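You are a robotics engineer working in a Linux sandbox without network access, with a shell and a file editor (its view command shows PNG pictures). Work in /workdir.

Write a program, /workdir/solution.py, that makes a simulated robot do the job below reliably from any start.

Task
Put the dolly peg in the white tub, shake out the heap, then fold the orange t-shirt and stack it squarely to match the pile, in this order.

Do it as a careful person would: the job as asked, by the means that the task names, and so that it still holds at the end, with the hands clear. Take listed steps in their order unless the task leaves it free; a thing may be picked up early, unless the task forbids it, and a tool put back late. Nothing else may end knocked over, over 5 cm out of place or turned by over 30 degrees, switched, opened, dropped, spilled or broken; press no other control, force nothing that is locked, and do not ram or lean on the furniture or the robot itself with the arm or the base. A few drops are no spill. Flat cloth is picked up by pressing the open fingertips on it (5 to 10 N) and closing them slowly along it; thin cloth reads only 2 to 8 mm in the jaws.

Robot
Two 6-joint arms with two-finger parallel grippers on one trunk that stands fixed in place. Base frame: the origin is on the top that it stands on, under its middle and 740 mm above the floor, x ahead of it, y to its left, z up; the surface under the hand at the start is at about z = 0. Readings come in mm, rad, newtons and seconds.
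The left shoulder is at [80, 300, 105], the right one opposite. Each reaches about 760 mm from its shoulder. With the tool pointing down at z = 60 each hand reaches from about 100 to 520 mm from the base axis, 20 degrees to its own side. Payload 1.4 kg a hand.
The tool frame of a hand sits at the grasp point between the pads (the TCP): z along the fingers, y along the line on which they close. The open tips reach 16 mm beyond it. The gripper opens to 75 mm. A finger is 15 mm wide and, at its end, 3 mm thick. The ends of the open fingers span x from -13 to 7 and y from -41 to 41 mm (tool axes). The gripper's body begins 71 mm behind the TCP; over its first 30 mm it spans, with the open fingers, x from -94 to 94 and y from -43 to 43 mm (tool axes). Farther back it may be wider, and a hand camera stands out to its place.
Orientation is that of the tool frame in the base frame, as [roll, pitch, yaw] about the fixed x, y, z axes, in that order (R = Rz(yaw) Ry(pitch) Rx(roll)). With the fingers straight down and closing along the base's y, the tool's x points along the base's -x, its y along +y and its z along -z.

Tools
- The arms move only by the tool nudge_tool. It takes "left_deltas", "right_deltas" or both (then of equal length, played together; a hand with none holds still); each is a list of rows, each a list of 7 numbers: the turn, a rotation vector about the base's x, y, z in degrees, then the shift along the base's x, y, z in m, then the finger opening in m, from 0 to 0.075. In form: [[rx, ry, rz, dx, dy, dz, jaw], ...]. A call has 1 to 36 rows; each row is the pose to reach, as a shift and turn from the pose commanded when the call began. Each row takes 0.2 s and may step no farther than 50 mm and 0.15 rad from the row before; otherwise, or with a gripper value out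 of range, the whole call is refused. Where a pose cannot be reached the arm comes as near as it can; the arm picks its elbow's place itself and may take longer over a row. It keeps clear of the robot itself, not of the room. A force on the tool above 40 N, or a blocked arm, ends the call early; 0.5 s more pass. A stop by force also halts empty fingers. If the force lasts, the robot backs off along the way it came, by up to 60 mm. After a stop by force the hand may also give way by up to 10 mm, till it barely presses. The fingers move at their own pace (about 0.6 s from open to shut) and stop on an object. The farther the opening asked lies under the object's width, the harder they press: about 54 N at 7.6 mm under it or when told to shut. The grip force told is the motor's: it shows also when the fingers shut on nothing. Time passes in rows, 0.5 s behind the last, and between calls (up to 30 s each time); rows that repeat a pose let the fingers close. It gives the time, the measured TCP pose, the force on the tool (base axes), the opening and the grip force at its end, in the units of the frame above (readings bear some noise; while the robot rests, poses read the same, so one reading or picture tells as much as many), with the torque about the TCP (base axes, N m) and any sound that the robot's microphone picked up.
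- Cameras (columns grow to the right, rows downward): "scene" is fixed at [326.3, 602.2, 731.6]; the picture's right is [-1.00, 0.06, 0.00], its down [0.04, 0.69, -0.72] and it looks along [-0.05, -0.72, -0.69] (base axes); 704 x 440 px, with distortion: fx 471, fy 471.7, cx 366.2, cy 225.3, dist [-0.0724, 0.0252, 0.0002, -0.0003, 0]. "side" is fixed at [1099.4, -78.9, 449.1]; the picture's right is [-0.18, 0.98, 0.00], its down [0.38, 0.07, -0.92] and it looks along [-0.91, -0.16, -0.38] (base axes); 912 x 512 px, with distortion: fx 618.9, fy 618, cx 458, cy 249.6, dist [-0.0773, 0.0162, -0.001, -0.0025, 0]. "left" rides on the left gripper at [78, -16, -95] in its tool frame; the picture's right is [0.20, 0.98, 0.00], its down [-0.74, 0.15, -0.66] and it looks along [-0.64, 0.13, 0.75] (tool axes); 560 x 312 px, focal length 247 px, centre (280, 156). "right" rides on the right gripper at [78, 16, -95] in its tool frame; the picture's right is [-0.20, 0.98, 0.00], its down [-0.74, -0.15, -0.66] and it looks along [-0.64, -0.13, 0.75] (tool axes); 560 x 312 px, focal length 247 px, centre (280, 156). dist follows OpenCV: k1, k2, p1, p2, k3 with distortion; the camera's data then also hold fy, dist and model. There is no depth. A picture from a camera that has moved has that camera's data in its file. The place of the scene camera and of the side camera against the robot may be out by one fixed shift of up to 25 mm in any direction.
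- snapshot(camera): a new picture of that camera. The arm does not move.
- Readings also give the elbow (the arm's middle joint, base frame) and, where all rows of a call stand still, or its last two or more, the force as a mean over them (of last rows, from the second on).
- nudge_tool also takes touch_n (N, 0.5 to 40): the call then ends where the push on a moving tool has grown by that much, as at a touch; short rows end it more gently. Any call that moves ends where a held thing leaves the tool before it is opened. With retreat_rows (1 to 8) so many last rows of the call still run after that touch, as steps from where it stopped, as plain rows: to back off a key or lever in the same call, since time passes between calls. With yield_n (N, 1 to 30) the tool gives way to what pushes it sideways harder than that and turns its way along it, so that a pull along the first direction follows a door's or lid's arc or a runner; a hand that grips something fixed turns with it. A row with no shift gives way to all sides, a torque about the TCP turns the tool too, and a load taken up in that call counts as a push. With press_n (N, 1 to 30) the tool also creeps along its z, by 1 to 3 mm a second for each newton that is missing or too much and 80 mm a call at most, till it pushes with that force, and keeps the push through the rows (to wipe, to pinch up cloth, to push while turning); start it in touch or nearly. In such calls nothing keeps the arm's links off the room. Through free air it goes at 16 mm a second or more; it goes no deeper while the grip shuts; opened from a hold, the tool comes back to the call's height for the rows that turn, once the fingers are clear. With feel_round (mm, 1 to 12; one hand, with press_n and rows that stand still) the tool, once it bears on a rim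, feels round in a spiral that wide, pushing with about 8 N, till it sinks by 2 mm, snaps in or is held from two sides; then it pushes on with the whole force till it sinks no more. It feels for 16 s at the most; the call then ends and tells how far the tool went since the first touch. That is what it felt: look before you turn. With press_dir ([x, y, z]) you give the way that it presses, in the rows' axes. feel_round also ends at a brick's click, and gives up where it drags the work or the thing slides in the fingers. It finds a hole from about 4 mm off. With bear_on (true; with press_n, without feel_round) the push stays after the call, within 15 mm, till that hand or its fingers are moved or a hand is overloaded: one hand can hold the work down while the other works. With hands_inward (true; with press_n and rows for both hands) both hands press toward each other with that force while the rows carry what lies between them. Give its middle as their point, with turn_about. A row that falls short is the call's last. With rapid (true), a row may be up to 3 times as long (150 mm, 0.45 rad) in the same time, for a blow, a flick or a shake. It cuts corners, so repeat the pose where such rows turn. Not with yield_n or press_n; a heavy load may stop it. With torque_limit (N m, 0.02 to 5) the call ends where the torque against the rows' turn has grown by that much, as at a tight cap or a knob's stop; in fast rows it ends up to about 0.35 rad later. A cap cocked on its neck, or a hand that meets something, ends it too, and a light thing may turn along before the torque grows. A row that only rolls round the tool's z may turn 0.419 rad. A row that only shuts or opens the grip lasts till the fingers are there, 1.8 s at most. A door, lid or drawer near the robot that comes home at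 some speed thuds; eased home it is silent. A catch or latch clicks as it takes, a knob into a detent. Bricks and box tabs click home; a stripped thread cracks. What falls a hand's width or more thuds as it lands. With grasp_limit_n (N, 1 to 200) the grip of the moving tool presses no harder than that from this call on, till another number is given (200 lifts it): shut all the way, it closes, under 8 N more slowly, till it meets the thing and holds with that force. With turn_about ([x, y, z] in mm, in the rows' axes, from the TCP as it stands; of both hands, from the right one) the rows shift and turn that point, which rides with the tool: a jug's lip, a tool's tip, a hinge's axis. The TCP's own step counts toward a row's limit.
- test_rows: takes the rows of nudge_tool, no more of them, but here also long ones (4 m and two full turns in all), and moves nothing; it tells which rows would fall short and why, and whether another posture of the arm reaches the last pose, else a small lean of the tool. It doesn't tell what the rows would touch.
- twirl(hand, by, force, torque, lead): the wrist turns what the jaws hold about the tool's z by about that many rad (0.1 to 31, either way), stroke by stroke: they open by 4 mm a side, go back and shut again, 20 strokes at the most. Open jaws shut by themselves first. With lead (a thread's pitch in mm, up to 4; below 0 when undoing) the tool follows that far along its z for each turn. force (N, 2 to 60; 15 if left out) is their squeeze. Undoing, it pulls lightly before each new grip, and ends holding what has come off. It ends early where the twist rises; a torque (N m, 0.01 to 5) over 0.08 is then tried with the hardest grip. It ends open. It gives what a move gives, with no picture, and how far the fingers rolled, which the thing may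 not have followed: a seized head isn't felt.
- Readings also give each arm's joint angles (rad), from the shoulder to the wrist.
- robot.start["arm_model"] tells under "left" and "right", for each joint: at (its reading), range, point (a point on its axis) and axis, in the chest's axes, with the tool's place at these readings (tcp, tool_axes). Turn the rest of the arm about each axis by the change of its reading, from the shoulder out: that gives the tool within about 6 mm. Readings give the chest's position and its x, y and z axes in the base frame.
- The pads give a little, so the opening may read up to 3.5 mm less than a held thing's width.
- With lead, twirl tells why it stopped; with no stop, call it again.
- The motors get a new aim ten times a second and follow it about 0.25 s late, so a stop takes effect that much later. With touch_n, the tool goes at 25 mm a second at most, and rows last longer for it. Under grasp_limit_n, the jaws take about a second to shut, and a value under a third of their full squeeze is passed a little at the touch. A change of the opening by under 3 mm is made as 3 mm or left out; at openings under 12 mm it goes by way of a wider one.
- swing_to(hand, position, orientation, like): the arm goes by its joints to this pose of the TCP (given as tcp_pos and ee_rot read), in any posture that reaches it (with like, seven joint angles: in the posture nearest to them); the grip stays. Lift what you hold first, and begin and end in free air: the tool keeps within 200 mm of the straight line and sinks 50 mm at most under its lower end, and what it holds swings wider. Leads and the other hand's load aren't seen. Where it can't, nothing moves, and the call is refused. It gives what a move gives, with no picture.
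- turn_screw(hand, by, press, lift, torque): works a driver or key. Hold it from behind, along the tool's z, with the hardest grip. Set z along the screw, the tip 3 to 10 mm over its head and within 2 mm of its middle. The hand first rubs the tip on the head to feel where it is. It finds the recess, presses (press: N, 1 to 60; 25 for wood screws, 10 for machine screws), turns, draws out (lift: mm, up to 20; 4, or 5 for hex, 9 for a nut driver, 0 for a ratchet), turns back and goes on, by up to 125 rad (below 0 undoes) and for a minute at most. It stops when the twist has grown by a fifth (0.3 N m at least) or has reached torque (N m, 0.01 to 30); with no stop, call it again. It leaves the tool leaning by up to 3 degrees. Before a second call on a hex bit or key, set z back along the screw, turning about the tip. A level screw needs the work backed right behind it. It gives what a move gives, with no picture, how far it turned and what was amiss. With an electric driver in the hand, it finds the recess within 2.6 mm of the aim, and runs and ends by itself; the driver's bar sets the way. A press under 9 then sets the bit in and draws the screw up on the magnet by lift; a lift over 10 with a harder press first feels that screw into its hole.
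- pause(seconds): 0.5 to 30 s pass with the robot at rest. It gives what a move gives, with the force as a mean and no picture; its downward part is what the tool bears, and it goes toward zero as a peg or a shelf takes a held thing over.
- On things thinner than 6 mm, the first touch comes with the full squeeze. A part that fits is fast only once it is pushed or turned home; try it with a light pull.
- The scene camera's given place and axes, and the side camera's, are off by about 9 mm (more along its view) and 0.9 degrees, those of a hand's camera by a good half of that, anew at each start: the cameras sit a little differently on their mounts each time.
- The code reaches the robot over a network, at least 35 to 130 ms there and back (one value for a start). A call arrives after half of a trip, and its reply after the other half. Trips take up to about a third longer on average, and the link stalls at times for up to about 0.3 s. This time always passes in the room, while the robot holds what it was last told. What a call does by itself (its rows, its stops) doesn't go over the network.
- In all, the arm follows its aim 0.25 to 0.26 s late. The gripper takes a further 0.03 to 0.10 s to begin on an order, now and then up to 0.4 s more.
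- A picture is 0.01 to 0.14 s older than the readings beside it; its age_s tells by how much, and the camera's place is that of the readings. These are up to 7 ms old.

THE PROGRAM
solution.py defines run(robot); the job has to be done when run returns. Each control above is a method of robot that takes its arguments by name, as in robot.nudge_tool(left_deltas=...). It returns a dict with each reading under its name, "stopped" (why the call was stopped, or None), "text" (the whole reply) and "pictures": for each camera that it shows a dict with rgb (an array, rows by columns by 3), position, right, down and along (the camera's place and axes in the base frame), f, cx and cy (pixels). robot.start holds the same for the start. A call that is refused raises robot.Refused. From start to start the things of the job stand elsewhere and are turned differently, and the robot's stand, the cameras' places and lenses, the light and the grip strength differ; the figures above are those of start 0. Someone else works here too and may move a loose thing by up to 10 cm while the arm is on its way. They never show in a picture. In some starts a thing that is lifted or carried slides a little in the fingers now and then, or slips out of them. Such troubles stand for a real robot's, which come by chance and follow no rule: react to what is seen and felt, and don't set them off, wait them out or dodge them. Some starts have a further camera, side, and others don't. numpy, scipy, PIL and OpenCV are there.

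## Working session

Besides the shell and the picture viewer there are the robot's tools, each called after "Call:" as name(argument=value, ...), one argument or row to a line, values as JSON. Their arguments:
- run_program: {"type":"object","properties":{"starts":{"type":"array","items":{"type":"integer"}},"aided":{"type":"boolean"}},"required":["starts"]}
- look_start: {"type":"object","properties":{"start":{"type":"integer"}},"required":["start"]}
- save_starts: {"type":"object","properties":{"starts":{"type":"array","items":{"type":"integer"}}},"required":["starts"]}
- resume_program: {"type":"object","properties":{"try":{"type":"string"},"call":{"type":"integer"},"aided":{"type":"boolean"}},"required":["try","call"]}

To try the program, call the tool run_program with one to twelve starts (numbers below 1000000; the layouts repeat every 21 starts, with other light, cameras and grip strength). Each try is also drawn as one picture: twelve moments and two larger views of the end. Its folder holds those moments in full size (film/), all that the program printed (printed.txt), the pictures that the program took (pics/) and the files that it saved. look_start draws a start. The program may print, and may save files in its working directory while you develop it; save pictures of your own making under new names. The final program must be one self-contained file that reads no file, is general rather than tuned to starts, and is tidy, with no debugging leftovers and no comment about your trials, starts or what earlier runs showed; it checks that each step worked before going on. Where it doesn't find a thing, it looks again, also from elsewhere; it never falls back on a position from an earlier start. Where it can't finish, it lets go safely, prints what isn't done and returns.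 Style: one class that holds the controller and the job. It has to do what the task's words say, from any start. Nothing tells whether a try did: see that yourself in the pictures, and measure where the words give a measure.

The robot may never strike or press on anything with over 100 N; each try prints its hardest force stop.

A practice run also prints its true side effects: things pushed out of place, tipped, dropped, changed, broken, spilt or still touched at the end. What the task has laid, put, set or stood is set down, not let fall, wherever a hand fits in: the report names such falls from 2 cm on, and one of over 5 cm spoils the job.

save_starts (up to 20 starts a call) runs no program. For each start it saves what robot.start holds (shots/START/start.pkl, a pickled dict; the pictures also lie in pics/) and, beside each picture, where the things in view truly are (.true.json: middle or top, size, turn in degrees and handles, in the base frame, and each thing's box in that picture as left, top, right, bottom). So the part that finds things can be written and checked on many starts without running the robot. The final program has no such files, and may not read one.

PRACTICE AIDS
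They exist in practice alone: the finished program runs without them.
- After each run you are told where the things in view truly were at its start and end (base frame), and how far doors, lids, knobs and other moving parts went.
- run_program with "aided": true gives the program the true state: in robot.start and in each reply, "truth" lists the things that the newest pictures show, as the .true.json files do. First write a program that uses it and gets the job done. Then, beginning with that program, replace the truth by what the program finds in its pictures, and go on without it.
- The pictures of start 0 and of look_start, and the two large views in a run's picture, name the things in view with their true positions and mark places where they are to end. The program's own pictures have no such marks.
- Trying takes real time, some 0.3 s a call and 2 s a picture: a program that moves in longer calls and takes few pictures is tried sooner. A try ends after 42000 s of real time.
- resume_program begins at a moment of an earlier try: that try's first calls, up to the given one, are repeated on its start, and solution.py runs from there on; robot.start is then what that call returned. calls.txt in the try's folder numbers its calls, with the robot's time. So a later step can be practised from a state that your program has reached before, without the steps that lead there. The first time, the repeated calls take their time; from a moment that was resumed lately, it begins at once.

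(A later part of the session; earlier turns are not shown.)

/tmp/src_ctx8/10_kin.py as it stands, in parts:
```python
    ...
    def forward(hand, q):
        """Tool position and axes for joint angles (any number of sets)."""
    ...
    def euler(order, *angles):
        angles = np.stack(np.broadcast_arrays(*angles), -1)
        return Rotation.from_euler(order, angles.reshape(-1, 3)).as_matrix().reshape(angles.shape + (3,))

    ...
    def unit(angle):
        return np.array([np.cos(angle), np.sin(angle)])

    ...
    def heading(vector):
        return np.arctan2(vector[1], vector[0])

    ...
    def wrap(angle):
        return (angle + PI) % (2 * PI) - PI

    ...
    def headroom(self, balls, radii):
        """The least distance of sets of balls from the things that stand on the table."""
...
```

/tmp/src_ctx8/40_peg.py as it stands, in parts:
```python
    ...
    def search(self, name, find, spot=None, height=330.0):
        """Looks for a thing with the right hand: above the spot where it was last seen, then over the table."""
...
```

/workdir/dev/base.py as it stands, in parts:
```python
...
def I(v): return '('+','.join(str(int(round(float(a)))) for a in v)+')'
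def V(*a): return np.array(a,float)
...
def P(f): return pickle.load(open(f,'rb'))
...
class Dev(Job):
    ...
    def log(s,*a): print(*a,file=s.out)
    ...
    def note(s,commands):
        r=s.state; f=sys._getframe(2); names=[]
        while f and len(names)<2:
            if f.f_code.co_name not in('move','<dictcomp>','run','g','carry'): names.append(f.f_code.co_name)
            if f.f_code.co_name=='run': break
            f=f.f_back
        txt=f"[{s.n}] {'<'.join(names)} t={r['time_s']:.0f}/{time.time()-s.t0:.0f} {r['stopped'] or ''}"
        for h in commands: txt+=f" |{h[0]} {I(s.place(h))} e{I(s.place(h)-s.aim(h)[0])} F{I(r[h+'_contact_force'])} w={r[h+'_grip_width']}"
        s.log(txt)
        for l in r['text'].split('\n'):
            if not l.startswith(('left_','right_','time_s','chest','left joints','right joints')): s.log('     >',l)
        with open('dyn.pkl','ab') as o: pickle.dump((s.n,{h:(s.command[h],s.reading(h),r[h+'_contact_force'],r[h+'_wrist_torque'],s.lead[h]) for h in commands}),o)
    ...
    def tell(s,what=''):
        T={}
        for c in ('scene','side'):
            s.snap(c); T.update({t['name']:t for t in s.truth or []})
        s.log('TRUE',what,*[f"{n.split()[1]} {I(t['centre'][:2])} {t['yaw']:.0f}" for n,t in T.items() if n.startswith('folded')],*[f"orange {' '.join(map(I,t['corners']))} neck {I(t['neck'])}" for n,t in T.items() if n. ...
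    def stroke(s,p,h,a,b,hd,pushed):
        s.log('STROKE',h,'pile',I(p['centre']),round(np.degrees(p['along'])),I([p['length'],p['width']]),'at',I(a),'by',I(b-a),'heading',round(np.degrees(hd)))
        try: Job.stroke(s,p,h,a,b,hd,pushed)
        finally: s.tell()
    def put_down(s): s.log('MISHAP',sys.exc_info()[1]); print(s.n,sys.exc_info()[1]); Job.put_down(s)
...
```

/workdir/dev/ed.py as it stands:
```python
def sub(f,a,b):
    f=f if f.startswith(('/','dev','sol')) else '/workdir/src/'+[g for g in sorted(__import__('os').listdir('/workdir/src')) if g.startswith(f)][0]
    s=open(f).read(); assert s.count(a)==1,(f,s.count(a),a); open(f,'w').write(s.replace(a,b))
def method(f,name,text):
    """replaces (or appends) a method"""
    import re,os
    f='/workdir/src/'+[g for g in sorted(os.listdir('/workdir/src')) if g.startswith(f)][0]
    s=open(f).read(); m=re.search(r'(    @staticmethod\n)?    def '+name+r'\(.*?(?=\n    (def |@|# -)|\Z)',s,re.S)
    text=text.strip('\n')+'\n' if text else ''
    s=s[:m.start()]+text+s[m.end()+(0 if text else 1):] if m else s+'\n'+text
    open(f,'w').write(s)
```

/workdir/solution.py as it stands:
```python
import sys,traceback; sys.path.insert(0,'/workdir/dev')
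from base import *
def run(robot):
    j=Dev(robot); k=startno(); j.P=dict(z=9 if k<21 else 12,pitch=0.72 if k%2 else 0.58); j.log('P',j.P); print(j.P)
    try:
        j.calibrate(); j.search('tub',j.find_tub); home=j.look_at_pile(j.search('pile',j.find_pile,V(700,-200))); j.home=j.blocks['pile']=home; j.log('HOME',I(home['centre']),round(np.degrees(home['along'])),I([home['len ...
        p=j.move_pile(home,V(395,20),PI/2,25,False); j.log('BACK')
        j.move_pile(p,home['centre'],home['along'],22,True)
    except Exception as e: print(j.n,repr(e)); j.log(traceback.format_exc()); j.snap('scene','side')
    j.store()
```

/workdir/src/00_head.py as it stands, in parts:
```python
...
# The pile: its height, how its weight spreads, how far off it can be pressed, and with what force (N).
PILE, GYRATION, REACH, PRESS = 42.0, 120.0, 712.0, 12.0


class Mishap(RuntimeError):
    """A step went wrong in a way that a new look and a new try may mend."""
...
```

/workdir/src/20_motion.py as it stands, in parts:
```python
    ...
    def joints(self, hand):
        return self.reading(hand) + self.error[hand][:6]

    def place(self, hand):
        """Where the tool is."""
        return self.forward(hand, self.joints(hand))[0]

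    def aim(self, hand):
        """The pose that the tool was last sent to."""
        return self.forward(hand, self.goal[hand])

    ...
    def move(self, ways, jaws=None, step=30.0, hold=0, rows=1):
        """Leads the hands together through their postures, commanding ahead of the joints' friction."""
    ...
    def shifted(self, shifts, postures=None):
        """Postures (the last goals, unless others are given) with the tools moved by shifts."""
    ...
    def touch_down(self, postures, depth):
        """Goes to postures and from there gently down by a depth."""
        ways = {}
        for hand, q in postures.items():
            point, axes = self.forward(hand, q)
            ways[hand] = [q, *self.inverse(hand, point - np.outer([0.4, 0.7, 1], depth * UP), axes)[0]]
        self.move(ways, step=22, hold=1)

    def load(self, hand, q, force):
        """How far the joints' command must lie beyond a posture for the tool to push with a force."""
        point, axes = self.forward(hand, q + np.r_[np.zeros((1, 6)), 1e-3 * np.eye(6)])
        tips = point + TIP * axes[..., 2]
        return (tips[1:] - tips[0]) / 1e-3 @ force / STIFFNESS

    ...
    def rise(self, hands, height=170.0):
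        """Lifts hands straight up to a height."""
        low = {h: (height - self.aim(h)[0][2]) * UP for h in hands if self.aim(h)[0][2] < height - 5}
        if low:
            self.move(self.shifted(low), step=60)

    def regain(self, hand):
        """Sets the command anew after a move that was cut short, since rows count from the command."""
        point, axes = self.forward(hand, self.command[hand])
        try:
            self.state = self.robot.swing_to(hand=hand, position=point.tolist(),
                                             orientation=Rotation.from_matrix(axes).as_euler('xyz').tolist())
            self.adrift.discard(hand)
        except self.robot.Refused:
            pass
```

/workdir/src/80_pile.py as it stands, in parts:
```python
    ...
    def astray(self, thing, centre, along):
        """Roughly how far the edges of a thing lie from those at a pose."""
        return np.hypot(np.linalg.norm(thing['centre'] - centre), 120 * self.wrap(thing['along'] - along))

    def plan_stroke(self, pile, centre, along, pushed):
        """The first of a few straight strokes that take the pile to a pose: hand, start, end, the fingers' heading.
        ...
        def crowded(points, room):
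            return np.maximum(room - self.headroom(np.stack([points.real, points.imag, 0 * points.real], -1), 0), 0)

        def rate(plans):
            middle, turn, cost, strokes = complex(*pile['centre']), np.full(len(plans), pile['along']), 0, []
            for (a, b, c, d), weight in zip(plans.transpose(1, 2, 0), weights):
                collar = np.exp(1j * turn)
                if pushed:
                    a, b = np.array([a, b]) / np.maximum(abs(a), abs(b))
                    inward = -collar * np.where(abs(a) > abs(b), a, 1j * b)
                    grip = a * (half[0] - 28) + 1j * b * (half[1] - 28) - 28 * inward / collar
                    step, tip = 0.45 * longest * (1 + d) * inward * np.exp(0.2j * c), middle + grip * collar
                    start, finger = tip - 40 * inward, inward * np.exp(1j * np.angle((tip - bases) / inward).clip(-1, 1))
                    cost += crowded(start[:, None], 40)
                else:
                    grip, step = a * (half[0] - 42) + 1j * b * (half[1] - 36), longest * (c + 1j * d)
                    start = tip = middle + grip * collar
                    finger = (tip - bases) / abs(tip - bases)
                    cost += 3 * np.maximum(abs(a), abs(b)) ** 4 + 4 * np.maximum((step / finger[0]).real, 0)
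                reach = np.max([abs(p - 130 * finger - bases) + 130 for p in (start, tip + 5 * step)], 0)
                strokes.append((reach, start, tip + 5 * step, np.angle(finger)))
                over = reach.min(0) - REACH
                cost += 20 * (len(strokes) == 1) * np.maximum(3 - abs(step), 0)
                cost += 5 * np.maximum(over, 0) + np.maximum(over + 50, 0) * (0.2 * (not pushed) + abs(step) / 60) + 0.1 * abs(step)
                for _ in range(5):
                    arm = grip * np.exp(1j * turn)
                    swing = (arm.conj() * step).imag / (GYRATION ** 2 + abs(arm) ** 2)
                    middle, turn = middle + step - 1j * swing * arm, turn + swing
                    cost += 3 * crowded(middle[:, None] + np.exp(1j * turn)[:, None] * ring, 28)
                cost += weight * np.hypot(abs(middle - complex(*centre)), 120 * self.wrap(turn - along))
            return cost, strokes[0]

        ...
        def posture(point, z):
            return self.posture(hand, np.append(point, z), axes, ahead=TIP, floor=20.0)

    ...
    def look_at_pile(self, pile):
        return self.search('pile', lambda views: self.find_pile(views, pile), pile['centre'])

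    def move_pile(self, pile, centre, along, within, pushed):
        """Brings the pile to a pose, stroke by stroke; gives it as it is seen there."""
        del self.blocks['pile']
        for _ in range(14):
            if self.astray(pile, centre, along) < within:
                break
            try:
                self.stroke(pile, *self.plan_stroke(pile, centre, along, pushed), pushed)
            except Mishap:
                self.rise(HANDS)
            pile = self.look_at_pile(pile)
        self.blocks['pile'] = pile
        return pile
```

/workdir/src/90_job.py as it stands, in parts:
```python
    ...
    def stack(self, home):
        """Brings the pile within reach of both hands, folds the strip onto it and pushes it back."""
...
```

View /workdir/start0/pics/000_scene.png

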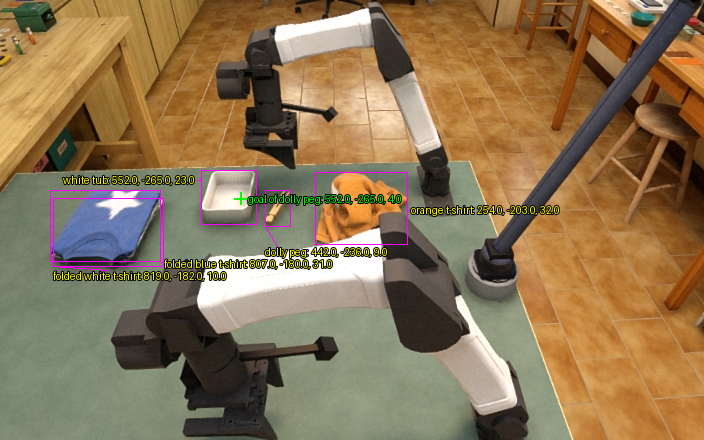

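```bash
cd /workdir && for k in 28 23 16; do echo == $k; awk '/^BACK/{f=1} f' runs/037_start$k/log.txt | grep -E "^STROKE|slide|touch_down|stopped|>" | grep -v "(2[0-9][0-9],[0-9-]*,4[0-9][0-9])" | cut -c1-150 | head -32; done
```

```text
== 28
STROKE left pile (401,12) 92 (219,187) at (266,46) by (138,-14) heading -46
[97] slide<stroke t=124/213  |r (230,-365,338) e(-3,8,2) F(-1,2,2) w=0.0
[98] slide<stroke t=127/216  |l (251,51,57) e(-3,0,-4) F(0,0,2) w=0.0
[99] touch_down<slide t=129/218  |l (253,51,22) e(0,-1,-1) F(0,-1,2) w=0.0
[100] slide<stroke t=133/225  |l (388,37,18) e(-3,0,-3) F(-4,1,1) w=0.0
[101] slide<stroke t=135/229  |l (371,36,173) e(5,-3,14) F(0,1,-1) w=0.0
[102] slide<stroke t=137/230  |l (237,374,347) e(3,1,11) F(-2,-2,-1) w=0.0
STROKE right pile (478,3) 71 (222,188) at (352,51) by (128,-54) heading 38
[109] slide<stroke t=144/240  |l (227,370,339) e(-7,-3,3) F(0,-2,-3) w=0.0
[110] slide<stroke t=146/243  |r (335,47,55) e(-4,-2,-6) F(0,-1,1) w=0.0
[111] touch_down<slide t=148/245  |r (337,52,26) e(-2,4,3) F(0,0,3) w=0.0
[112] slide<stroke t=152/253  |r (468,4,34) e(1,9,13) F(-4,-2,4) w=0.0
[113] slide<stroke t=154/256  |r (449,9,167) e(5,3,8) F(1,-2,-1) w=0.0
STROKE right pile (571,-21) 76 (222,182) at (449,29) by (128,-52) heading 37
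[121] slide<stroke t=161/268  |l (227,371,340) e(-6,-2,4) F(0,-2,-3) w=0.0
[122] slide<stroke t=164/271  |r (428,25,50) e(-7,-2,-11) F(0,1,0) w=0.0
[123] touch_down<slide t=166/273  |r (432,29,24) e(-3,2,1) F(1,0,3) w=0.0
[124] slide<stroke t=170/281  |r (563,-19,33) e(-1,7,12) F(-5,-2,2) w=0.0
[125] slide<stroke t=172/284  |r (545,-13,168) e(5,2,9) F(-1,0,-1) w=0.0
STROKE right pile (660,-54) 73 (221,181) at (523,-53) by (104,-47) heading 25
[133] slide<stroke t=179/295  |l (227,371,341) e(-7,-2,5) F(0,-2,-2) w=0.0
[134] slide<stroke t=181/298  |r (504,-58,51) e(-6,-2,-9) F(1,0,0) w=0.0
[135] touch_down<slide t=183/301  |r (511,-53,32) e(1,2,9) F(0,-1,3) w=0.0
[136] slide<stroke t=187/308  |r (615,-97,32) e(0,5,10) F(-6,-1,2) w=0.0
[137] slide<stroke t=189/311  |r (597,-90,169) e(5,2,10) F(-1,-1,-2) w=0.0
STROKE left pile (710,-53) 95 (220,184) at (680,96) by (-8,-138) heading -28
[145] slide<stroke t=197/323  |r (226,-367,337) e(-8,6,1) F(0,1,2) w=0.0
[146] slide<stroke t=199/326  |l (665,96,58) e(-4,-6,-4) F(1,0,1) w=0.0
[147] touch_down<slide t=201/328  |l (669,95,32) e(0,-7,8) F(1,0,2) w=0.0
[148] slide<stroke t=206/336  |l (664,-34,35) e(3,3,14) F(-7,4,1) w=0.0
[149] slide<stroke t=207/339  |l (667,-12,163) e(5,0,4) F(-1,0,0) w=0.0
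[150] slide<stroke t=210/341  |l (232,370,341) e(-2,-3,6) F(-2,-1,1) w=0.0
== 23
STROKE left pile (383,30) 98 (223,182) at (245,65) by (138,0) heading -46
[109] slide<stroke t=138/227  |r (228,-367,335) e(-5,7,-1) F(-1,1,-3) w=0.0
[110] slide<stroke t=141/229  |l (228,69,55) e(-5,-1,-6) F(-1,-1,1) w=0.0
[111] touch_down<slide t=143/232  |l (231,68,24) e(-2,-1,1) F(0,0,2) w=0.0
[112] slide<stroke t=145/234 stopped in row 6 (left hand): the force on the tool passed its limit at 53 N (the readings are from after the stop); the 
     > stops so far: 1, the hardest at 53 N
     > stopped in row 6 (left hand): the force on the tool passed its limit at 53 N (the readings are from after the stop); the commanded pose is now 
     > stops so far: 1, the hardest at 53 N
     > stops so far: 1, the hardest at 53 N
     > stops so far: 1, the hardest at 53 N
STROKE left pile (385,31) 98 (226,183) at (246,72) by (138,0) heading -45
[120] slide<stroke t=154/247  |r (233,-365,337) e(-1,9,1) F(-1,1,-4) w=0.0
     > stops so far: 1, the hardest at 53 N
[121] slide<stroke t=156/249  |l (228,81,49) e(-6,6,-13) F(1,-1,2) w=0.0
     > stops so far: 1, the hardest at 53 N
[122] touch_down<slide t=158/251  |l (229,80,18) e(-4,4,-5) F(-1,0,3) w=0.0
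     > stops so far: 1, the hardest at 53 N
[123] slide<stroke t=160/254 stopped in row 5 (left hand): the force on the tool passed its limit at 54 N (the readings are from after the stop); the 
     > stops so far: 2, the hardest at 54 N
     > stopped in row 5 (left hand): the force on the tool passed its limit at 54 N (the readings are from after the stop); the commanded pose is now 
     > stops so far: 2, the hardest at 54 N
     > stops so far: 2, the hardest at 54 N
     > stops so far: 2, the hardest at 54 N
STROKE left pile (404,19) 97 (227,182) at (268,52) by (138,-3) heading -44
[131] slide<stroke t=170/270  |r (229,-370,339) e(-5,3,3) F(0,1,-2) w=0.0
     > stops so far: 2, the hardest at 54 N
[132] slide<stroke t=172/272  |l (269,61,55) e(14,5,-6) F(0,0,1) w=0.0
     > stops so far: 2, the hardest at 54 N
[133] touch_down<slide t=174/275  |l (274,57,26) e(18,1,3) F(-2,0,4) w=0.0
     > stops so far: 2, the hardest at 54 N
[134] slide<stroke t=178/285  |l (416,51,32) e(22,-2,11) F(-5,2,1) w=0.0
     > stops so far: 2, the hardest at 54 N
== 16
STROKE left pile (409,10) 87 (221,186) at (278,39) by (138,-13) heading -46
[123] slide<stroke t=153/246  |r (225,-369,336) e(-8,4,1) F(0,0,1) w=0.0
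[124] slide<stroke t=156/249  |l (263,49,50) e(-3,4,-8) F(-1,0,1) w=0.0
[125] touch_down<slide t=158/251  |l (265,46,18) e(-1,0,-2) F(0,-1,2) w=0.0
[126] slide<stroke t=160/253 stopped in row 6 (left hand): the force on the tool passed its limit at 51 N (the readings are from after the stop); the 
     > stops so far: 1, the hardest at 51 N
     > stopped in row 6 (left hand): the force on the tool passed its limit at 51 N (the readings are from after the stop); the commanded pose is now 
     > stops so far: 1, the hardest at 51 N
     > stops so far: 1, the hardest at 51 N
     > stops so far: 1, the hardest at 51 N
STROKE left pile (414,7) 90 (220,186) at (281,42) by (139,-2) heading -45
[134] slide<stroke t=169/267  |r (231,-363,337) e(-3,10,2) F(-2,1,-3) w=0.0
     > stops so far: 1, the hardest at 51 N
[135] slide<stroke t=171/269  |l (261,56,44) e(-7,9,-14) F(0,0,1) w=0.0
     > stops so far: 1, the hardest at 51 N
[136] touch_down<slide t=173/271  |l (264,52,16) e(-5,5,-4) F(-1,1,4) w=0.0
     > stops so far: 1, the hardest at 51 N
[137] slide<stroke t=175/274 stopped in row 5 (left hand): the force on the tool passed its limit at 43 N (the readings are from after the stop); the 
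     > stops so far: 2, the hardest at 51 N
     > stopped in row 5 (left hand): the force on the tool passed its limit at 43 N (the readings are from after the stop); the commanded pose is now 
     > stops so far: 2, the hardest at 51 N
     > stops so far: 2, the hardest at 51 N
     > stops so far: 2, the hardest at 51 N
STROKE left pile (413,9) 88 (222,184) at (282,48) by (139,-2) heading -44
[145] slide<stroke t=184/288  |r (231,-367,338) e(-3,6,2) F(-1,1,-3) w=0.0
     > stops so far: 2, the hardest at 51 N
[146] slide<stroke t=186/290  |l (262,58,48) e(-7,5,-10) F(-1,-2,0) w=0.0
     > stops so far: 2, the hardest at 51 N
[147] touch_down<slide t=188/292  |l (266,55,19) e(-3,2,-1) F(-1,-2,3) w=0.0
     > stops so far: 2, the hardest at 51 N
[148] slide<stroke t=190/295 stopped in row 5 (left hand): the force on the tool passed its limit at 64 N (the readings are from after the stop); the 
     > stops so far: 3, the hardest at 64 N
```

```bash
cd /workdir && grep -m2 -h "commanded pose is now" runs/037_start23/log.txt | tail -1 | cut -c1-700; grep -h "commanded pose is now" runs/037_start23/calls.txt | head -1 | cut -c1-600; python3 - <<'E'
import re,glob,numpy as np
for run in sorted(glob.glob('/workdir/runs/037_*')):
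    L=[l for l in open(run+'/log.txt').read().split('BACK')[0].split('\n') if l.startswith('[')]
    out=[]
    for i,l in enumerate(L):
        if 'touch_down<slide' in l:
            r=[]
            for m in (L[i],L[i+1]):
                p=np.array(eval(re.search(r'\|r (\(.*?\))',m)[1])); F=eval(re.search(r'F(\(.*?\))',m)[1])
                r.append(f"{np.hypot(p[0]-60,p[1]+300):.0f}:{p[2]-56:+d}/{F[2]}")
            out.append(' '.join(r))
    print(run[-7:],' | '.join(out))
E
```

```text
     > stopped in row 6 (left hand): the force on the tool passed its limit at 53 N (the readings are from after the stop); the commanded pose is now the measured one
start13 651:+3/4 649:-6/13 | 659:+2/4 647:-6/11 | 655:+3/4 596:-5/11 | 651:+3/4 576:-4/11 | 582:+2/7 493:-3/12 | 504:+3/4 476:-3/11
start16 665:+21/2 664:+112/0 | 670:+18/1 660:-3/10 | 697:+7/0 682:-5/10 | 653:+17/2 573:-3/11 | 616:+10/2 519:-4/10 | 536:+2/3 464:-5/11
start20 695:-2/3 631:-10/10 | 649:-2/4 604:-12/11 | 596:-4/5 553:-10/12 | 552:+0/2 500:-8/11 | 598:-2/5 466:-11/10 | 367:-2/5 367:-8/12 | 524:+0/3 521:-10/10
start21 698:+8/2 673:-11/10 | 670:+9/1 603:-9/10 | 642:+12/2 559:-9/10 | 631:+5/2 546:-8/12 | 558:+1/2 480:-8/10
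start23 693:+12/2 644:-13/9 | 643:+0/3 642:-11/9 | 637:+2/2 582:-12/12 | 566:-5/2 463:-12/11 | 445:-3/2 379:-10/11 | 388:-3/3 371:-11/10
start28 663:+1/1 652:-8/11 | 650:-2/3 597:-7/12 | 632:+0/5 543:-7/12 | 507:+0/2 433:-6/11 | 453:+1/3 428:-5/11
_start3 701:+16/2 671:-6/9 | 680:+12/1 650:-5/9 | 646:+6/1 556:-5/11 | 604:+2/4 512:-5/11 | 481:+1/3 425:-5/10
_start8 700:+15/3 660:-7/9 | 653:+17/3 586:-6/10 | 582:+1/2 504:-8/12 | 509:+0/3 428:-8/10 | 421:-2/4 388:-8/10
```

```bash
cd /workdir && cat dev/plan.py; cat dev/dry.py; cat dev/mock.py | head -80; python3 - <<'E'
import json,glob,numpy as np
for k in range(21):
    T={}
    for f in glob.glob(f'/workdir/shots/{k}/**/*.true.json',recursive=True):
        d=json.load(open(f)); d=d if isinstance(d,list) else d.get('things',d)
        for t in d: T[t['name']]=t
    b=T['folded blue t-shirt']; t=T['white tub']
    print(k,np.round(b['centre'][:2]),round(b['yaw']),'tub',np.round(t['centre'][:2]),round(t['yaw']),t.get('size'))
E
```

```text
import sys,json; sys.path.insert(0,'/workdir/dev')
from base import *
j=Job.__new__(Job); rng=np.random.default_rng(1)
def sim(p,s,e,pushed,c=105):
    m,t=complex(*p['centre']),p['along']; s,e=complex(*s),complex(*e)
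    if pushed:
        for k in range(60):
            g=(s-m)*np.exp(-1j*t)
            if (abs(g.real)<114.5 and abs(g.imag)<94.5) or abs(e-s)<2: break
            s+=(e-s)/abs(e-s)
    g=(s-m)*np.exp(-1j*t); st=(e-s)/10; low=100
    for _ in range(10):
        a=g*np.exp(1j*t); w=(a.conjugate()*st).imag/(c*c+abs(a)**2); m+=st-1j*w*a; t+=w
        r=np.exp(2j*PI*np.arange(48)/48); r=m+np.exp(1j*t)*(114.5*np.clip(1.42*r.real,-1,1)+94.5j*np.clip(1.42*r.imag,-1,1)); low=min(low,j.headroom(np.stack([r.real,r.imag,0*r.real],-1),0))
    return {**p,'centre':V(m.real,m.imag),'along':t},low
for k in eval(sys.argv[1]):
    T={}
    for f in glob.glob(f'/workdir/shots/{k}/pics/*.true.json'):
        for t in json.load(open(f))['things']: T[t['name']]=t
    b=T['folded blue t-shirt']; tub=T['white tub']
    j.blocks={'tub':{'centre':V(*tub['centre'][:2]),'along':np.radians(tub['yaw']),'length':tub['size'][0],'width':tub['size'][1],'height':45}}
    home=p={'centre':V(*b['centre'][:2]),'along':np.radians(90+b['yaw']),'length':225,'width':187,'height':42}; txt=f"{k} {I(home['centre'])} {np.degrees(home['along']):.0f}:"
    for c,a,w,pushed in ((V(495,15),PI-0.15,25,False),(home['centre'],home['along'],28,True)):
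        if not pushed: j.blocks['packet']={'centre':V(238,10),'along':0,'length':225,'width':190,'height':15}
        hs='';low=100
        for n in range(14):
            seen={**p,'centre':p['centre']+rng.normal(0,4,2),'along':p['along']+rng.normal(0,.03)}
            if j.astray(seen,c,a)<w: break
            h,s,e,hd=j.plan_stroke(seen,c,a,pushed); p,l=sim(p,s,e,pushed); low=min(low,l); hs+=h[0]
            if len(sys.argv)>2: print('   ',h,I(s),I(e-s),round(np.degrees(hd)),I(p['centre']),round(np.degrees(p['along'])))
        j.blocks.pop('packet',0); txt+=f"  {hs} {I(p['centre']-c)} {np.degrees(p['along']-a):.0f}deg gap {low:.0f} |"
    print(txt,flush=True)
"""dry.py start run call: mock with refind switched off; reports arm gaps"""
import sys; sys.path.insert(0,'/workdir/dev')
from mock import *
import base
base.Dev.refind=lambda s,h,p,z:None
base.Dev.stretch=lambda s:(lambda d:290 if d<300 else 490)(s.place('left')[1]-s.place('right')[1])
note=base.Dev.note
import numpy as np
def pathgap(s,c):
    n=len(next(iter(c.values()))); return min(s.gap(*[s.balls(h,np.array(c[h][i])+s.error[h][:6] if h in c else s.goal[h]) for h in HANDS]) for i in range(n)), min(s.headroom(s.balls(h,np.array(c[h])+s.error[h][:6])[:,1:13],RADII[1:13]).min() for h in c), min((lambda b:s.gap(b[:,:13],b[:,-3:],PADDED,RADII[-3:]).min())(s.balls(h,np.array(c[h])+s.error[h][:6])) for h in c)
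def n2(s,c):
    note(s,c); s.log('      gap',I(pathgap(s,c)),*[I(100*s.aim(h)[1][:,2])+I(100*s.aim(h)[1][:,0]) for h in c])
base.Dev.note=n2
k=sys.argv[1]; d=f'/tmp/mock_start{k}'; os.makedirs(d,exist_ok=True); os.chdir(d)
m=Mock(int(k)%21,(sys.argv[2],int(sys.argv[3])) if len(sys.argv)>3 else None); runpy.run_path(os.environ.get('SOL','/workdir/solution.py'))['run'](m)
import re; print(re.sub(r' e\([^)]*\) F\([^)]*\)| w=[\d.]+| t=\S+','',open('log.txt').read().replace('\n      gap',' gap')))
"""kinematic stand-in for the robot: checks row limits and reach"""
import sys,os,pickle,runpy,json,glob
sys.path.insert(0,'/workdir/dev')
from base import *
class Refused(Exception): pass
class Mock:
    Refused=Refused
    def __init__(s,k,state=None):
        s.start=P(f'/workdir/shots/{k}/start.pkl'); s.t=0; s.state=state
        s.truth=json.load(open(f'/workdir/shots/{k}/pics/000_scene.true.json'))['things']; s.start['truth']=s.truth
        s.q={h:np.delete(np.array(s.start[h+'_joint angles']),2) for h in HANDS}; s.jaw={h:75. for h in HANDS}
        if state:
            d=P(f'/workdir/runs/{state[0]}/st{state[1]:03d}.pkl'); s.q,s.jaw=dict(d['command']),dict(d['jaw']); s.start.update(s.reply())
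    def reply(s):
        r={'stopped':None,'text':'left_','time_s':round(s.t,1),'truth':s.truth}
        for h in HANDS: r.update({h+'_contact_force':[0,0,0],h+'_wrist_torque':[0,0,0],h+'_grip_width':max(s.jaw[h],4),h+'_joint angles':list(np.insert(s.q[h],2,0))})
        return r
    def nudge_tool(s,left_deltas=None,right_deltas=None,rapid=False,**kw):
        k=3 if rapid else 1
        for h,rows in (('left',left_deltas),('right',right_deltas)):
            if rows is None: continue
            assert 1<=len(rows)<=36; a=p0,R0=Job.forward(h,s.q[h])
            for i,w in enumerate(rows):
                b=(p0+1000*np.array(w[3:6]),Rotation.from_rotvec(w[:3],degrees=True).as_matrix()@R0)
                assert np.linalg.norm(a[0]-b[0])<=50*k and Rotation.from_matrix(a[1]@b[1].T).magnitude()<=0.15*k and 0<=w[6]<=0.075,(h,i,w)
                q,m=Job.inverse(h,*b); assert m>-0.16,(h,i,b[0],q); a=b; assert 'rapid' not in kw
                low=min((b[0][2]+b[1][2]@BODY.T).min(),b[0][2]+20)
                if low<3: print('low',h,I(b[0]),round(low),file=sys.stderr)
            s.q[h]=q; s.jaw[h]=1000*rows[-1][6]; n=len(rows)
        s.t+=0.2*n+0.5
        return s.reply()
    def pause(s,seconds): s.t+=seconds; return s.reply()
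    def snapshot(s,camera):
        pic=s.start['pictures'].get(camera,s.start['pictures']['left'])
        if s.state and camera in HANDS:
            f=[f for f in sorted(glob.glob(f'/workdir/runs/{s.state[0]}/p*_{camera}.pkl')) if abs(P(f)['reading'][camera]-s.q[camera]).max()<0.08 and int(f.split('/')[-1][1:4])<=s.state[1]]
            if f: pic=P(f[-1])
        return {'pictures':{camera:pic},'truth':s.truth,'stopped':None,'text':''}
if __name__=='__main__':
    state=(sys.argv[2],int(sys.argv[3])) if len(sys.argv)>3 else None
    for k in sys.argv[1].split(','):
        d=f'/tmp/mock_start{k}'; os.makedirs(d,exist_ok=True); os.chdir(d)
        m=Mock(int(k)%21,state); runpy.run_path('/workdir/solution.py')['run'](m); print('mock ok',k,round(m.t),'s',file=sys.stderr)
0 [ 807. -180.] -5 tub [ 552. -265.] -1 [100.0, 140.0, 45.0]
1 [ 761. -186.] 28 tub [ 538. -276.] 2 [100.0, 140.0, 45.0]
2 [ 763. -242.] 20 tub [ 536. -271.] 1 [100.0, 140.0, 45.0]
3 [ 812. -163.] 30 tub [ 545. -240.] -1 [100.0, 140.0, 45.0]
4 [ 777. -206.] 20 tub [ 542. -308.] 4 [100.0, 140.0, 45.0]
5 [ 797. -202.] -3 tub [ 552. -258.] -1 [100.0, 140.0, 45.0]
6 [ 763. -157.] 5 tub [ 544. -294.] 2 [100.0, 140.0, 45.0]
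7 [ 745. -189.] 17 tub [ 536. -287.] 0 [100.0, 140.0, 45.0]
8 [ 770. -216.] 27 tub [ 552. -299.] -3 [100.0, 140.0, 45.0]
9 [ 774. -156.] -19 tub [ 551. -314.] -8 [100.0, 140.0, 45.0]
10 [ 730. -194.] 8 tub [ 544. -263.] 9 [100.0, 140.0, 45.0]
11 [ 777. -220.] 28 tub [ 557. -298.] 8 [100.0, 140.0, 45.0]
12 [ 762. -174.] 11 tub [ 554. -295.] -9 [100.0, 140.0, 45.0]
13 [ 734. -267.] 7 tub [ 550. -255.] 4 [100.0, 140.0, 45.0]
14 [ 776. -214.] 8 tub [ 550. -284.] -8 [100.0, 140.0, 45.0]
15 [ 770. -155.] -17 tub [ 548. -285.] 10 [100.0, 140.0, 45.0]
16 [ 765. -226.] -3 tub [ 554. -298.] 15 [100.0, 140.0, 45.0]
17 [ 748. -221.] 20 tub [ 545. -275.] 1 [100.0, 140.0, 45.0]
18 [ 770. -180.] 14 tub [ 542. -285.] -6 [100.0, 140.0, 45.0]
19 [ 756. -229.] -7 tub [ 542. -281.] -7 [100.0, 140.0, 45.0]
20 [ 800. -194.] 35 tub [ 549. -244.] 3 [100.0, 140.0, 45.0]
```

```bash
cd /workdir && cat > /tmp/fit.py <<'E'
import re,glob,numpy as np
from scipy.optimize import least_squares
D=[]
for run in sorted(glob.glob('/workdir/runs/03[67]_*')):
    t=open(run+'/log.txt').read()
    if 'BACK' not in t: continue
    S=t.split('BACK')[1].split('STROKE')[1:]
    for a,b in zip(S,S[1:]):
        f=lambda s:(s.split()[0],[complex(*eval(x)) for x in re.findall(r'\(-?\d+,-?\d+\)',s.split('\n')[0])],np.radians(float(s.split()[3])))
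        h,(c,_,at,by),th=f(a); _,(c2,*_),th2=f(b)
        tr=re.search(r'TRUE.*',a)[0]; P=re.findall(r'(blue|white) (\(.*?\))',tr)
        if 'stopped' in a: continue
        if len(P)==2 and np.linalg.norm(np.subtract(eval(P[0][1]),eval(P[1][1])))>20: break
        if abs(c2-c)>25: D.append((run[-10:],h,c,th,at,at+by,c2,th2))
def sim(c,th,s,e,g,mu,off):
    u=(e-s)/abs(e-s); n=int(abs(e-s)+off); p=s
    for _ in range(n):
        p+=u; l=(p-c)*np.exp(-1j*th); d=(114.5-abs(l.real),94.5-abs(l.imag))
        if min(d)<=0: continue
        nrm=(-np.sign(l.real) if d[0]<d[1] else -1j*np.sign(l.imag))*np.exp(1j*th); arm=p-c
        w=(arm.conjugate()*u).imag/(g*g+abs(arm)**2); v=u-1j*w*arm
        ang=np.clip(np.angle(v/nrm),-mu,mu); f=nrm*np.exp(1j*ang); w=(arm.conjugate()*f).imag/g**2
        k=min(d)/((f+1j*w*arm)/nrm).real; c+=k*f; th+=k*w
    return c,th
def res(x):
    o=[]
    for _,h,c,th,s,e,c2,th2 in D:
        a,b=sim(c,th,s,e,*x); o+=[(a-c2).real,(a-c2).imag,100*(b-th2)]
    return np.array(o)
print(len(D))
for mu in (0,0.15,0.3,0.6,1.2):
    print(mu,[(g,round(float(np.median(abs(res((g,mu,0))))),1),round(float(np.std(res((g,mu,0)))),1)) for g in (40,60,80,100,120,140)])
r=res((80,0.15,0)).reshape(-1,3)
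for d,x in zip(D,r): print(d[0],d[1][0],np.round(d[2]),round(np.degrees(d[7]-d[3])),x.round())
E
python3 /tmp/fit.py
```

```text
33
0 [(40, 9.6, 18.7), (60, 7.1, 12.0), (80, 7.5, 11.5), (100, 9.6, 13.9), (120, 11.7, 16.3), (140, 13.2, 18.4)]
0.15 [(40, 9.3, 15.7), (60, 6.9, 11.0), (80, 7.8, 11.3), (100, 8.4, 13.5), (120, 9.2, 15.7), (140, 12.3, 17.5)]
0.3 [(40, 9.4, 13.8), (60, 10.7, 11.1), (80, 9.2, 11.8), (100, 8.6, 13.7), (120, 10.0, 15.7), (140, 12.4, 17.5)]
0.6 [(40, 10.2, 13.0), (60, 9.7, 11.5), (80, 9.4, 12.0), (100, 8.6, 13.8), (120, 9.6, 15.7), (140, 12.4, 17.5)]
1.2 [(40, 10.2, 13.0), (60, 9.7, 11.5), (80, 9.4, 12.0), (100, 8.6, 13.8), (120, 9.6, 15.7), (140, 12.4, 17.5)]
36_start20 l (393+28j) -9 [ 6.  3. 21.]
036_start3 l (401+12j) -5 [3. 5. 5.]
036_start3 r (550+2j) 6 [ -2. -13.  -7.]
036_start3 r (651-3j) 5 [-3. -4. -0.]
036_start3 l (749-1j) 15 [ 9. -1. 14.]
036_start3 l (772-71j) 6 [ 7. -2. 11.]
37_start13 l (408+15j) -25 [24. -4. 12.]
37_start13 r (470-1j) 31 [ 14.   3. -21.]
37_start13 l (541-16j) -24 [22. -4. 10.]
37_start13 l (588-28j) -17 [14. -9. -2.]
37_start13 r (650-62j) 22 [ 10.  -4. -23.]
37_start13 r (728-97j) -10 [-0. -6.  7.]
37_start20 l (404+10j) -23 [12.  3. 27.]
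37_start20 r (490+0j) 19 [  6.   5. -13.]
37_start20 r (579-7j) 23 [ 1.  7. -8.]
37_start20 l (663+7j) -9 [ 0. -6. 12.]
37_start20 l (695-83j) 7 [ -6. -12.  18.]
37_start20 r (734-116j) 20 [12. -6. -9.]
37_start21 l (401+6j) -11 [-0.  7. 13.]
37_start21 r (498-12j) 19 [ 8. -0.  5.]
37_start21 l (570-12j) -35 [-5.  1. 11.]
37_start21 r (642-42j) 20 [ 7. -9. -6.]
37_start23 l (404+19j) -26 [-22.  34.  16.]
37_start23 r (516-31j) 24 [  3. -10.  -0.]
37_start28 l (401+12j) -21 [ 15. -11.  17.]
37_start28 r (478+3j) 5 [ -2. -10.  -5.]
037_start3 l (399+14j) -27 [ 8. -6. 22.]
037_start3 r (484+9j) 31 [ 18.   4. -18.]
037_start3 l (550+1j) -33 [12. -6. 19.]
037_start3 r (621-9j) 19 [13. -9. -9.]
037_start3 r (700-17j) 21 [-4. -5.  7.]
037_start3 l (747-2j) 10 [12.  7.  9.]
037_start3 r (773-89j) 4 [-18. -13.  20.]
```

```bash
cd /workdir && cp -r src /tmp/src_ctx10 && cat > /tmp/e.py <<'E'
import sys; sys.path.insert(0,'/workdir/dev')
from ed import *
method('80','slide','''
    def feel(self, hand, spot, axes, height):
        """Sets shut fingertips down on what lies at a height; gives the posture in which they find it."""
        high, low, near = (self.posture(hand, np.append(spot, z), axes, ahead=TIP, floor=20.0) for z in (150, height + 40, height + 16))
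        self.move({HANDS[hand == 'left']: PARK}, step=90)
        self.move({hand: [high, low]}, {hand: 0.0}, step=90, hold=1)
        self.touch_down({hand: near}, 16.0)
        for _ in range(6):
            before = self.tips(hand)[2]
            q = self.shifted({hand: (before - height - 17) * UP}, {hand: near})[hand]
            self.move({hand: q + self.load(hand, q, -PRESS * UP)})
            if before - self.tips(hand)[2] < 1.5:
                break
        if abs(self.tips(hand)[2] - height + 6) > 15:
            raise Mishap('the fingers have come down on something else')
        return self.shifted({hand: (self.tips(hand)[2] - height - 16) * UP}, {hand: near})

    def drag(self, pile, hand, start, end, heading):
        """Drags the pile by its top, where only steep fingers hold."""
        axes = self.euler('ZYZ', heading, PI / 2 + 1.1, -1.9 * SIDE[hand])
        point, turned = self.forward(hand, self.feel(hand, start, axes, pile['height'])[hand])
        height, force = point[2] + TIP * turned[2, 2] + 3, PRESS * np.append(0.3 * self.unit(self.heading(end - start)), -1)
        way = [self.posture(hand, np.append(p, height), axes, ahead=TIP, floor=20.0)
               for p in np.linspace(start, end, 2 + int(np.linalg.norm(end - start) / 50))]
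        self.move({hand: [q + self.load(hand, q, force) for q in way]}, step=14, hold=1)
        self.move({hand: [way[-1], self.shifted({hand: 25 * UP}, {hand: way[-1]})[hand]]})

    def shove(self, pile, hand, start, end, heading):
        """Pushes the side of the lowest shirt, in short moves that each make up for what the one before has missed."""
        length, ahead = np.linalg.norm(end - start), self.unit(self.heading(end - start))
        wanted = self.euler('ZYZ', heading, PI / 2 + 1.1, np.copysign(1.8, np.sin(self.heading(ahead) - heading)))
        contact = start + STANDOFF * ahead
        far = max(contact, end, key=lambda p: np.linalg.norm(p - [BASE_X, SIDE[hand] * BASE_Y]))
        self.blocks['pile'] = {**pile, 'centre': pile['centre'] + far - contact}
        try:
            axes = self.forward(hand, self.posture(hand, np.append(far, 10.0), wanted, ahead=TIP, floor=20.0))[1]
        finally:
            del self.blocks['pile']
        ground = self.feel(hand, start, axes, 0.0)
        miss, first = np.zeros(3), self.tips(hand)
        self.move(self.shifted({hand: 26 * UP}, ground))
        for distance in np.r_[10, 22, np.linspace(36, length, 2 + int((length - 36) / 22))]:
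            shift = np.append(distance * ahead, np.interp(distance, [10, 36], [22, self.P['z']]))
            self.move(self.shifted({hand: shift + miss}, ground), step=12)
            miss = np.clip(miss + 0.8 * (np.append(start, first[2]) + shift - self.tips(hand)), -16, 16)
        self.move(self.shifted({hand: np.append(-25 * ahead, 25)}))
''')
method('80','stroke','')
method('80','move_pile','''
    def move_pile(self, pile, centre, along, within, pushed):
        """Brings the pile to a pose, stroke by stroke; gives it as it is seen there."""
        del self.blocks['pile']
        for _ in range(16):
            if self.astray(pile, centre, along) < within:
                break
            try:
                (self.shove if pushed else self.drag)(pile, *self.plan_stroke(pile, centre, along, pushed))
            except Mishap:
                pass
            self.withdraw()
            self.move({'left': PARK}, step=90)
            pile = self.look_at_pile(pile)
        self.blocks['pile'] = pile
        return pile
''')
sub('20','''    def aim(self, hand):''','''    def tips(self, hand):
        """Where the fingertips are."""
        point, axes = self.forward(hand, self.joints(hand))
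        return point + TIP * axes[:, 2]

    def aim(self, hand):''')
sub('20','''    def regain(self, hand):''','''    def withdraw(self):
        """Lifts both hands clear of the work."""
        self.rise(HANDS)
        for hand in list(self.adrift):
            self.regain(hand)

    def regain(self, hand):''')
sub('30','''        self.rise(HANDS)
        for hand in list(self.adrift):
            self.regain(hand)
''','''        self.withdraw()
''')
sub('00','''PILE, GYRATION, REACH, PRESS = 42.0, 120.0, 712.0, 12.0
''','''PILE, GYRATION, REACH, PRESS = 42.0, 105.0, 712.0, 12.0
# How far before the pile a push begins.
STANDOFF = 42.0
''')
sub('80','tip - 40 * inward','tip - STANDOFF * inward')
sub('80','''                    cost += 3 * crowded(middle[:, None] + np.exp(1j * turn)[:, None] * ring, 28)
''','''                    cost += 3 * crowded(middle[:, None] + np.exp(1j * turn)[:, None] * ring, 20)
                cost += 3 * pushed * np.maximum(middle.real - centre[0] - 5, 0)
''')
sub('80','120 * self.wrap(turn - along)','90 * self.wrap(turn - along)')
sub('80',"120 * self.wrap(thing['along'] - along)","90 * self.wrap(thing['along'] - along)")
sub('dev/base.py','''    def stroke(s,p,h,a,b,hd,pushed):
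''','''    def drag(s,*a): s.stroke(*a,Job.drag)
    def shove(s,*a): s.stroke(*a,Job.shove)
    def feel(s,h,*a):
        r=Job.feel(s,h,*a); s.log('FELT',I(s.tips(h))); return r
    def stroke(s,p,h,a,b,hd,pushed):
''')
sub('dev/base.py','''try: Job.stroke(s,p,h,a,b,hd,pushed)
        finally: s.tell()''','''try: pushed(s,p,h,a,b,hd)
        except Mishap as e: s.log('FAILED',e); print(s.n,e); raise
        finally: s.withdraw(); s.move({'left':PARK},step=90); s.tell()''')
sub('dev/base.py',"I(s.place(h))} e{","I(s.tips(h) if 'shove' in names or 'feel' in names else s.place(h))} e{")
E
python3 /tmp/e.py && cat > dev/plan.py <<'E'
"""plan.py starts [v]: noisy pusher model against the planner"""
import sys,json; sys.path.insert(0,'/workdir/dev')
from base import *
from multiprocessing import Pool
j=Job.__new__(Job)
def sim(p,s,e,pushed,g,mu):
    c,th=complex(*p['centre']),p['along']; s,e=complex(*s),complex(*e); u=(e-s)/abs(e-s); low=100; q=s; grip=(s-c)*np.exp(-1j*th)
    r=np.exp(2j*PI*np.arange(48)/48); r=114.5*np.clip(1.42*r.real,-1,1)+94.5j*np.clip(1.42*r.imag,-1,1)
    for i in range(int(abs(e-s))):
        q+=u; l=(q-c)*np.exp(-1j*th); d=(114.5-abs(l.real),94.5-abs(l.imag))
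        if pushed and min(d)<=0: continue
        arm=q-c if pushed else grip*np.exp(1j*th); w=(arm.conjugate()*u).imag/(g*g+abs(arm)**2); v=u-1j*w*arm
        if pushed:
            nrm=(-np.sign(l.real) if d[0]<d[1] else -1j*np.sign(l.imag))*np.exp(1j*th)
            f=nrm*np.exp(1j*np.clip(np.angle(v/nrm),-mu,mu)); w=(arm.conjugate()*f).imag/g**2; k=min(d)/((f+1j*w*arm)/nrm).real; v,w=k*f,k*w
        c+=v; th+=w
        if i%8==0: R=c+np.exp(1j*th)*r; low=min(low,j.headroom(np.stack([R.real,R.imag,0*R.real],-1),0))
    return {**p,'centre':V(c.real,c.imag),'along':th},low
def one(k):
    T={}; rng=np.random.default_rng(k)
    for f in glob.glob(f'/workdir/shots/{k%21}/pics/*.true.json'):
        for t in json.load(open(f))['things']: T[t['name']]=t
    b=T['folded blue t-shirt']; tub=T['white tub']; bias=rng.normal(0,6,2); g,mu=rng.uniform(70,120),rng.uniform(.2,.8)
    j.blocks={'tub':{'centre':V(*tub['centre'][:2])+bias,'along':np.radians(tub['yaw']),'length':tub['size'][0]+10,'width':tub['size'][1]+10,'height':45}}
    home={'centre':V(*b['centre'][:2])+bias,'along':np.radians(90+b['yaw']),'length':225,'width':187,'height':42}; txt=f"{k} {I(home['centre'])} {np.degrees(home['along']):.0f}:"
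    p={**home,'centre':V(375,-15),'along':PI/2}; c,a=home['centre'],home['along']; hs='';low=100
    for n in range(16):
        seen={**p,'centre':p['centre']+rng.normal(0,4,2),'along':p['along']+rng.normal(0,.03)}
        if j.astray(seen,c,a)<24: break
        h,s,e,hd=j.plan_stroke(seen,c,a,True); o=rng.normal(0,7,2); p,l=sim(p,s+o,e+o,True,g,mu); low=min(low,l); hs+=h[0]
        if len(sys.argv)>2: txt+=f"\n    {h} {I(s)} {I(e-s)} {round(np.degrees(hd))} {I(p['centre'])} {round(np.degrees(p['along']))} gap {l:.0f}"
    return txt+f"  {hs} {I(p['centre']-c)} {np.degrees(p['along']-a):.0f}deg gap {low:.0f}"
if __name__=='__main__':
    for t in Pool(os.cpu_count()).map(one,eval(sys.argv[1])): print(t)
E
nproc; time OMP_NUM_THREADS=1 python3 dev/plan.py "range(21)"
```

```text
2
0 (808,-181) 85:  lrrrrrrrrrrrrrrr (51,45) 2deg gap 5
1 (763,-181) 118:  rrrlrr (4,14) 8deg gap 24
2 (764,-245) 110:  lrlrrrrrrrrrrrrr (47,150) -44deg gap 14
3 (824,-178) 120:  rrrlrr (-16,-11) 2deg gap 14
4 (773,-207) 110:  rlrrlrr (-5,-12) -6deg gap 20
5 (792,-210) 87:  lrrrlrrrrrrrrrrr (28,63) -8deg gap 8
6 (769,-146) 95:  rrrrrrrrrrrlrrrr (39,107) -18deg gap 12
7 (745,-187) 107:  lrlrlr (5,-1) 3deg gap 28
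8 (760,-224) 117:  lrrrrrlr (16,5) 1deg gap 3
9 (769,-155) 71:  lrrrr (-6,0) -2deg gap 23
10 (723,-198) 98:  rlrrll (-8,11) 5deg gap 16
11 (777,-212) 118:  rlrrlr (-3,2) 1deg gap 15
12 (762,-168) 101:  lrrrl (-3,15) 7deg gap 20
13 (745,-285) 97:  lrlllrrrrrrrrrrr (18,163) -40deg gap 12
14 (780,-220) 98:  lrrrlr (-4,10) 10deg gap 10
15 (761,-161) 73:  lrrr (-14,18) -7deg gap 13
16 (761,-222) 87:  lrrrrrrrrrrrrrrr (63,101) -32deg gap 2
17 (755,-219) 110:  rrrlrrrrrrrrrrrr (33,148) -50deg gap 16
18 (767,-187) 104:  lrrrl (-7,21) 4deg gap 20
19 (754,-223) 83:  lrrrrrrrrrrrrrrr (48,42) -41deg gap 4
20 (798,-187) 125:  rlrrlrrrrrrrrrrr (47,1) 7deg gap 20
real	2m6.683s
user	3m14.762s
sys	0m37.561s
```

```bash
cd /workdir && time OMP_NUM_THREADS=1 python3 dev/plan.py "[0,2,13,6]" v | cut -c1-100 | awk '/^[0-9]/{n=0} n++<9'
```

```text
0 (808,-181) 85:
    left (236,8) (139,1) -53 (470,-32) 79 gap 29
    right (330,-22) (140,-7) 41 (548,-36) 79 gap 27
    right (414,6) (140,-9) 37 (625,-65) 62 gap 7
    right (505,-10) (134,-42) 29 (708,-108) 52 gap 5
    right (590,-43) (102,-82) 18 (783,-141) 66 gap 13
    right (641,-132) (68,-39) 14 (812,-144) 75 gap 50
    right (755,-287) (12,41) 17 (815,-135) 74 gap 85
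    right (745,-281) (9,41) 20 (817,-131) 74 gap 86
2 (764,-245) 110:
    left (247,15) (141,-3) -51 (479,-34) 79 gap 36
    right (344,-4) (135,-36) 42 (571,-53) 83 gap 27
    left (445,19) (140,-3) -34 (640,-77) 65 gap 17
    right (526,12) (134,-40) 30 (706,-119) 49 gap 14
    right (627,10) (78,-47) 20 (730,-144) 43 gap 21
    right (570,-101) (77,-107) 11 (777,-173) 62 gap 19
    right (747,-331) (24,51) 4 (780,-161) 63 gap 50
    right (750,-317) (20,53) 9 (782,-153) 64 gap 53
13 (745,-285) 97:
    left (243,19) (140,-9) -51 (472,-33) 83 gap 41
    right (335,-51) (139,-23) 38 (564,-31) 94 gap 40
    left (427,29) (108,-5) -33 (610,-48) 85 gap 33
    left (478,20) (83,-10) -32 (650,-66) 76 gap 21
    left (543,57) (127,-28) -26 (707,-106) 55 gap 12
    right (607,-9) (78,-51) 23 (746,-138) 52 gap 13
    right (705,-297) (36,44) 3 (750,-128) 54 gap 18
    right (663,-261) (25,33) 7 (750,-128) 54 gap 100
6 (769,-146) 95:
    right (234,8) (140,-10) 55 (473,-35) 82 gap 48
    right (345,-14) (140,2) 41 (577,-46) 74 gap 32
    right (450,14) (136,-39) 35 (657,-93) 59 gap 12
    right (530,-56) (118,-63) 24 (743,-114) 73 gap 13
    right (587,-147) (82,-39) 14 (763,-112) 82 gap 25
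    right (636,-10) (60,-12) 25 (774,-120) 78 gap 52
    right (754,-273) (7,56) 23 (776,-106) 78 gap 56
    right (752,-257) (9,56) 21 (782,-76) 77 gap 60
real	0m41.096s
user	1m0.692s
sys	0m17.667s
```

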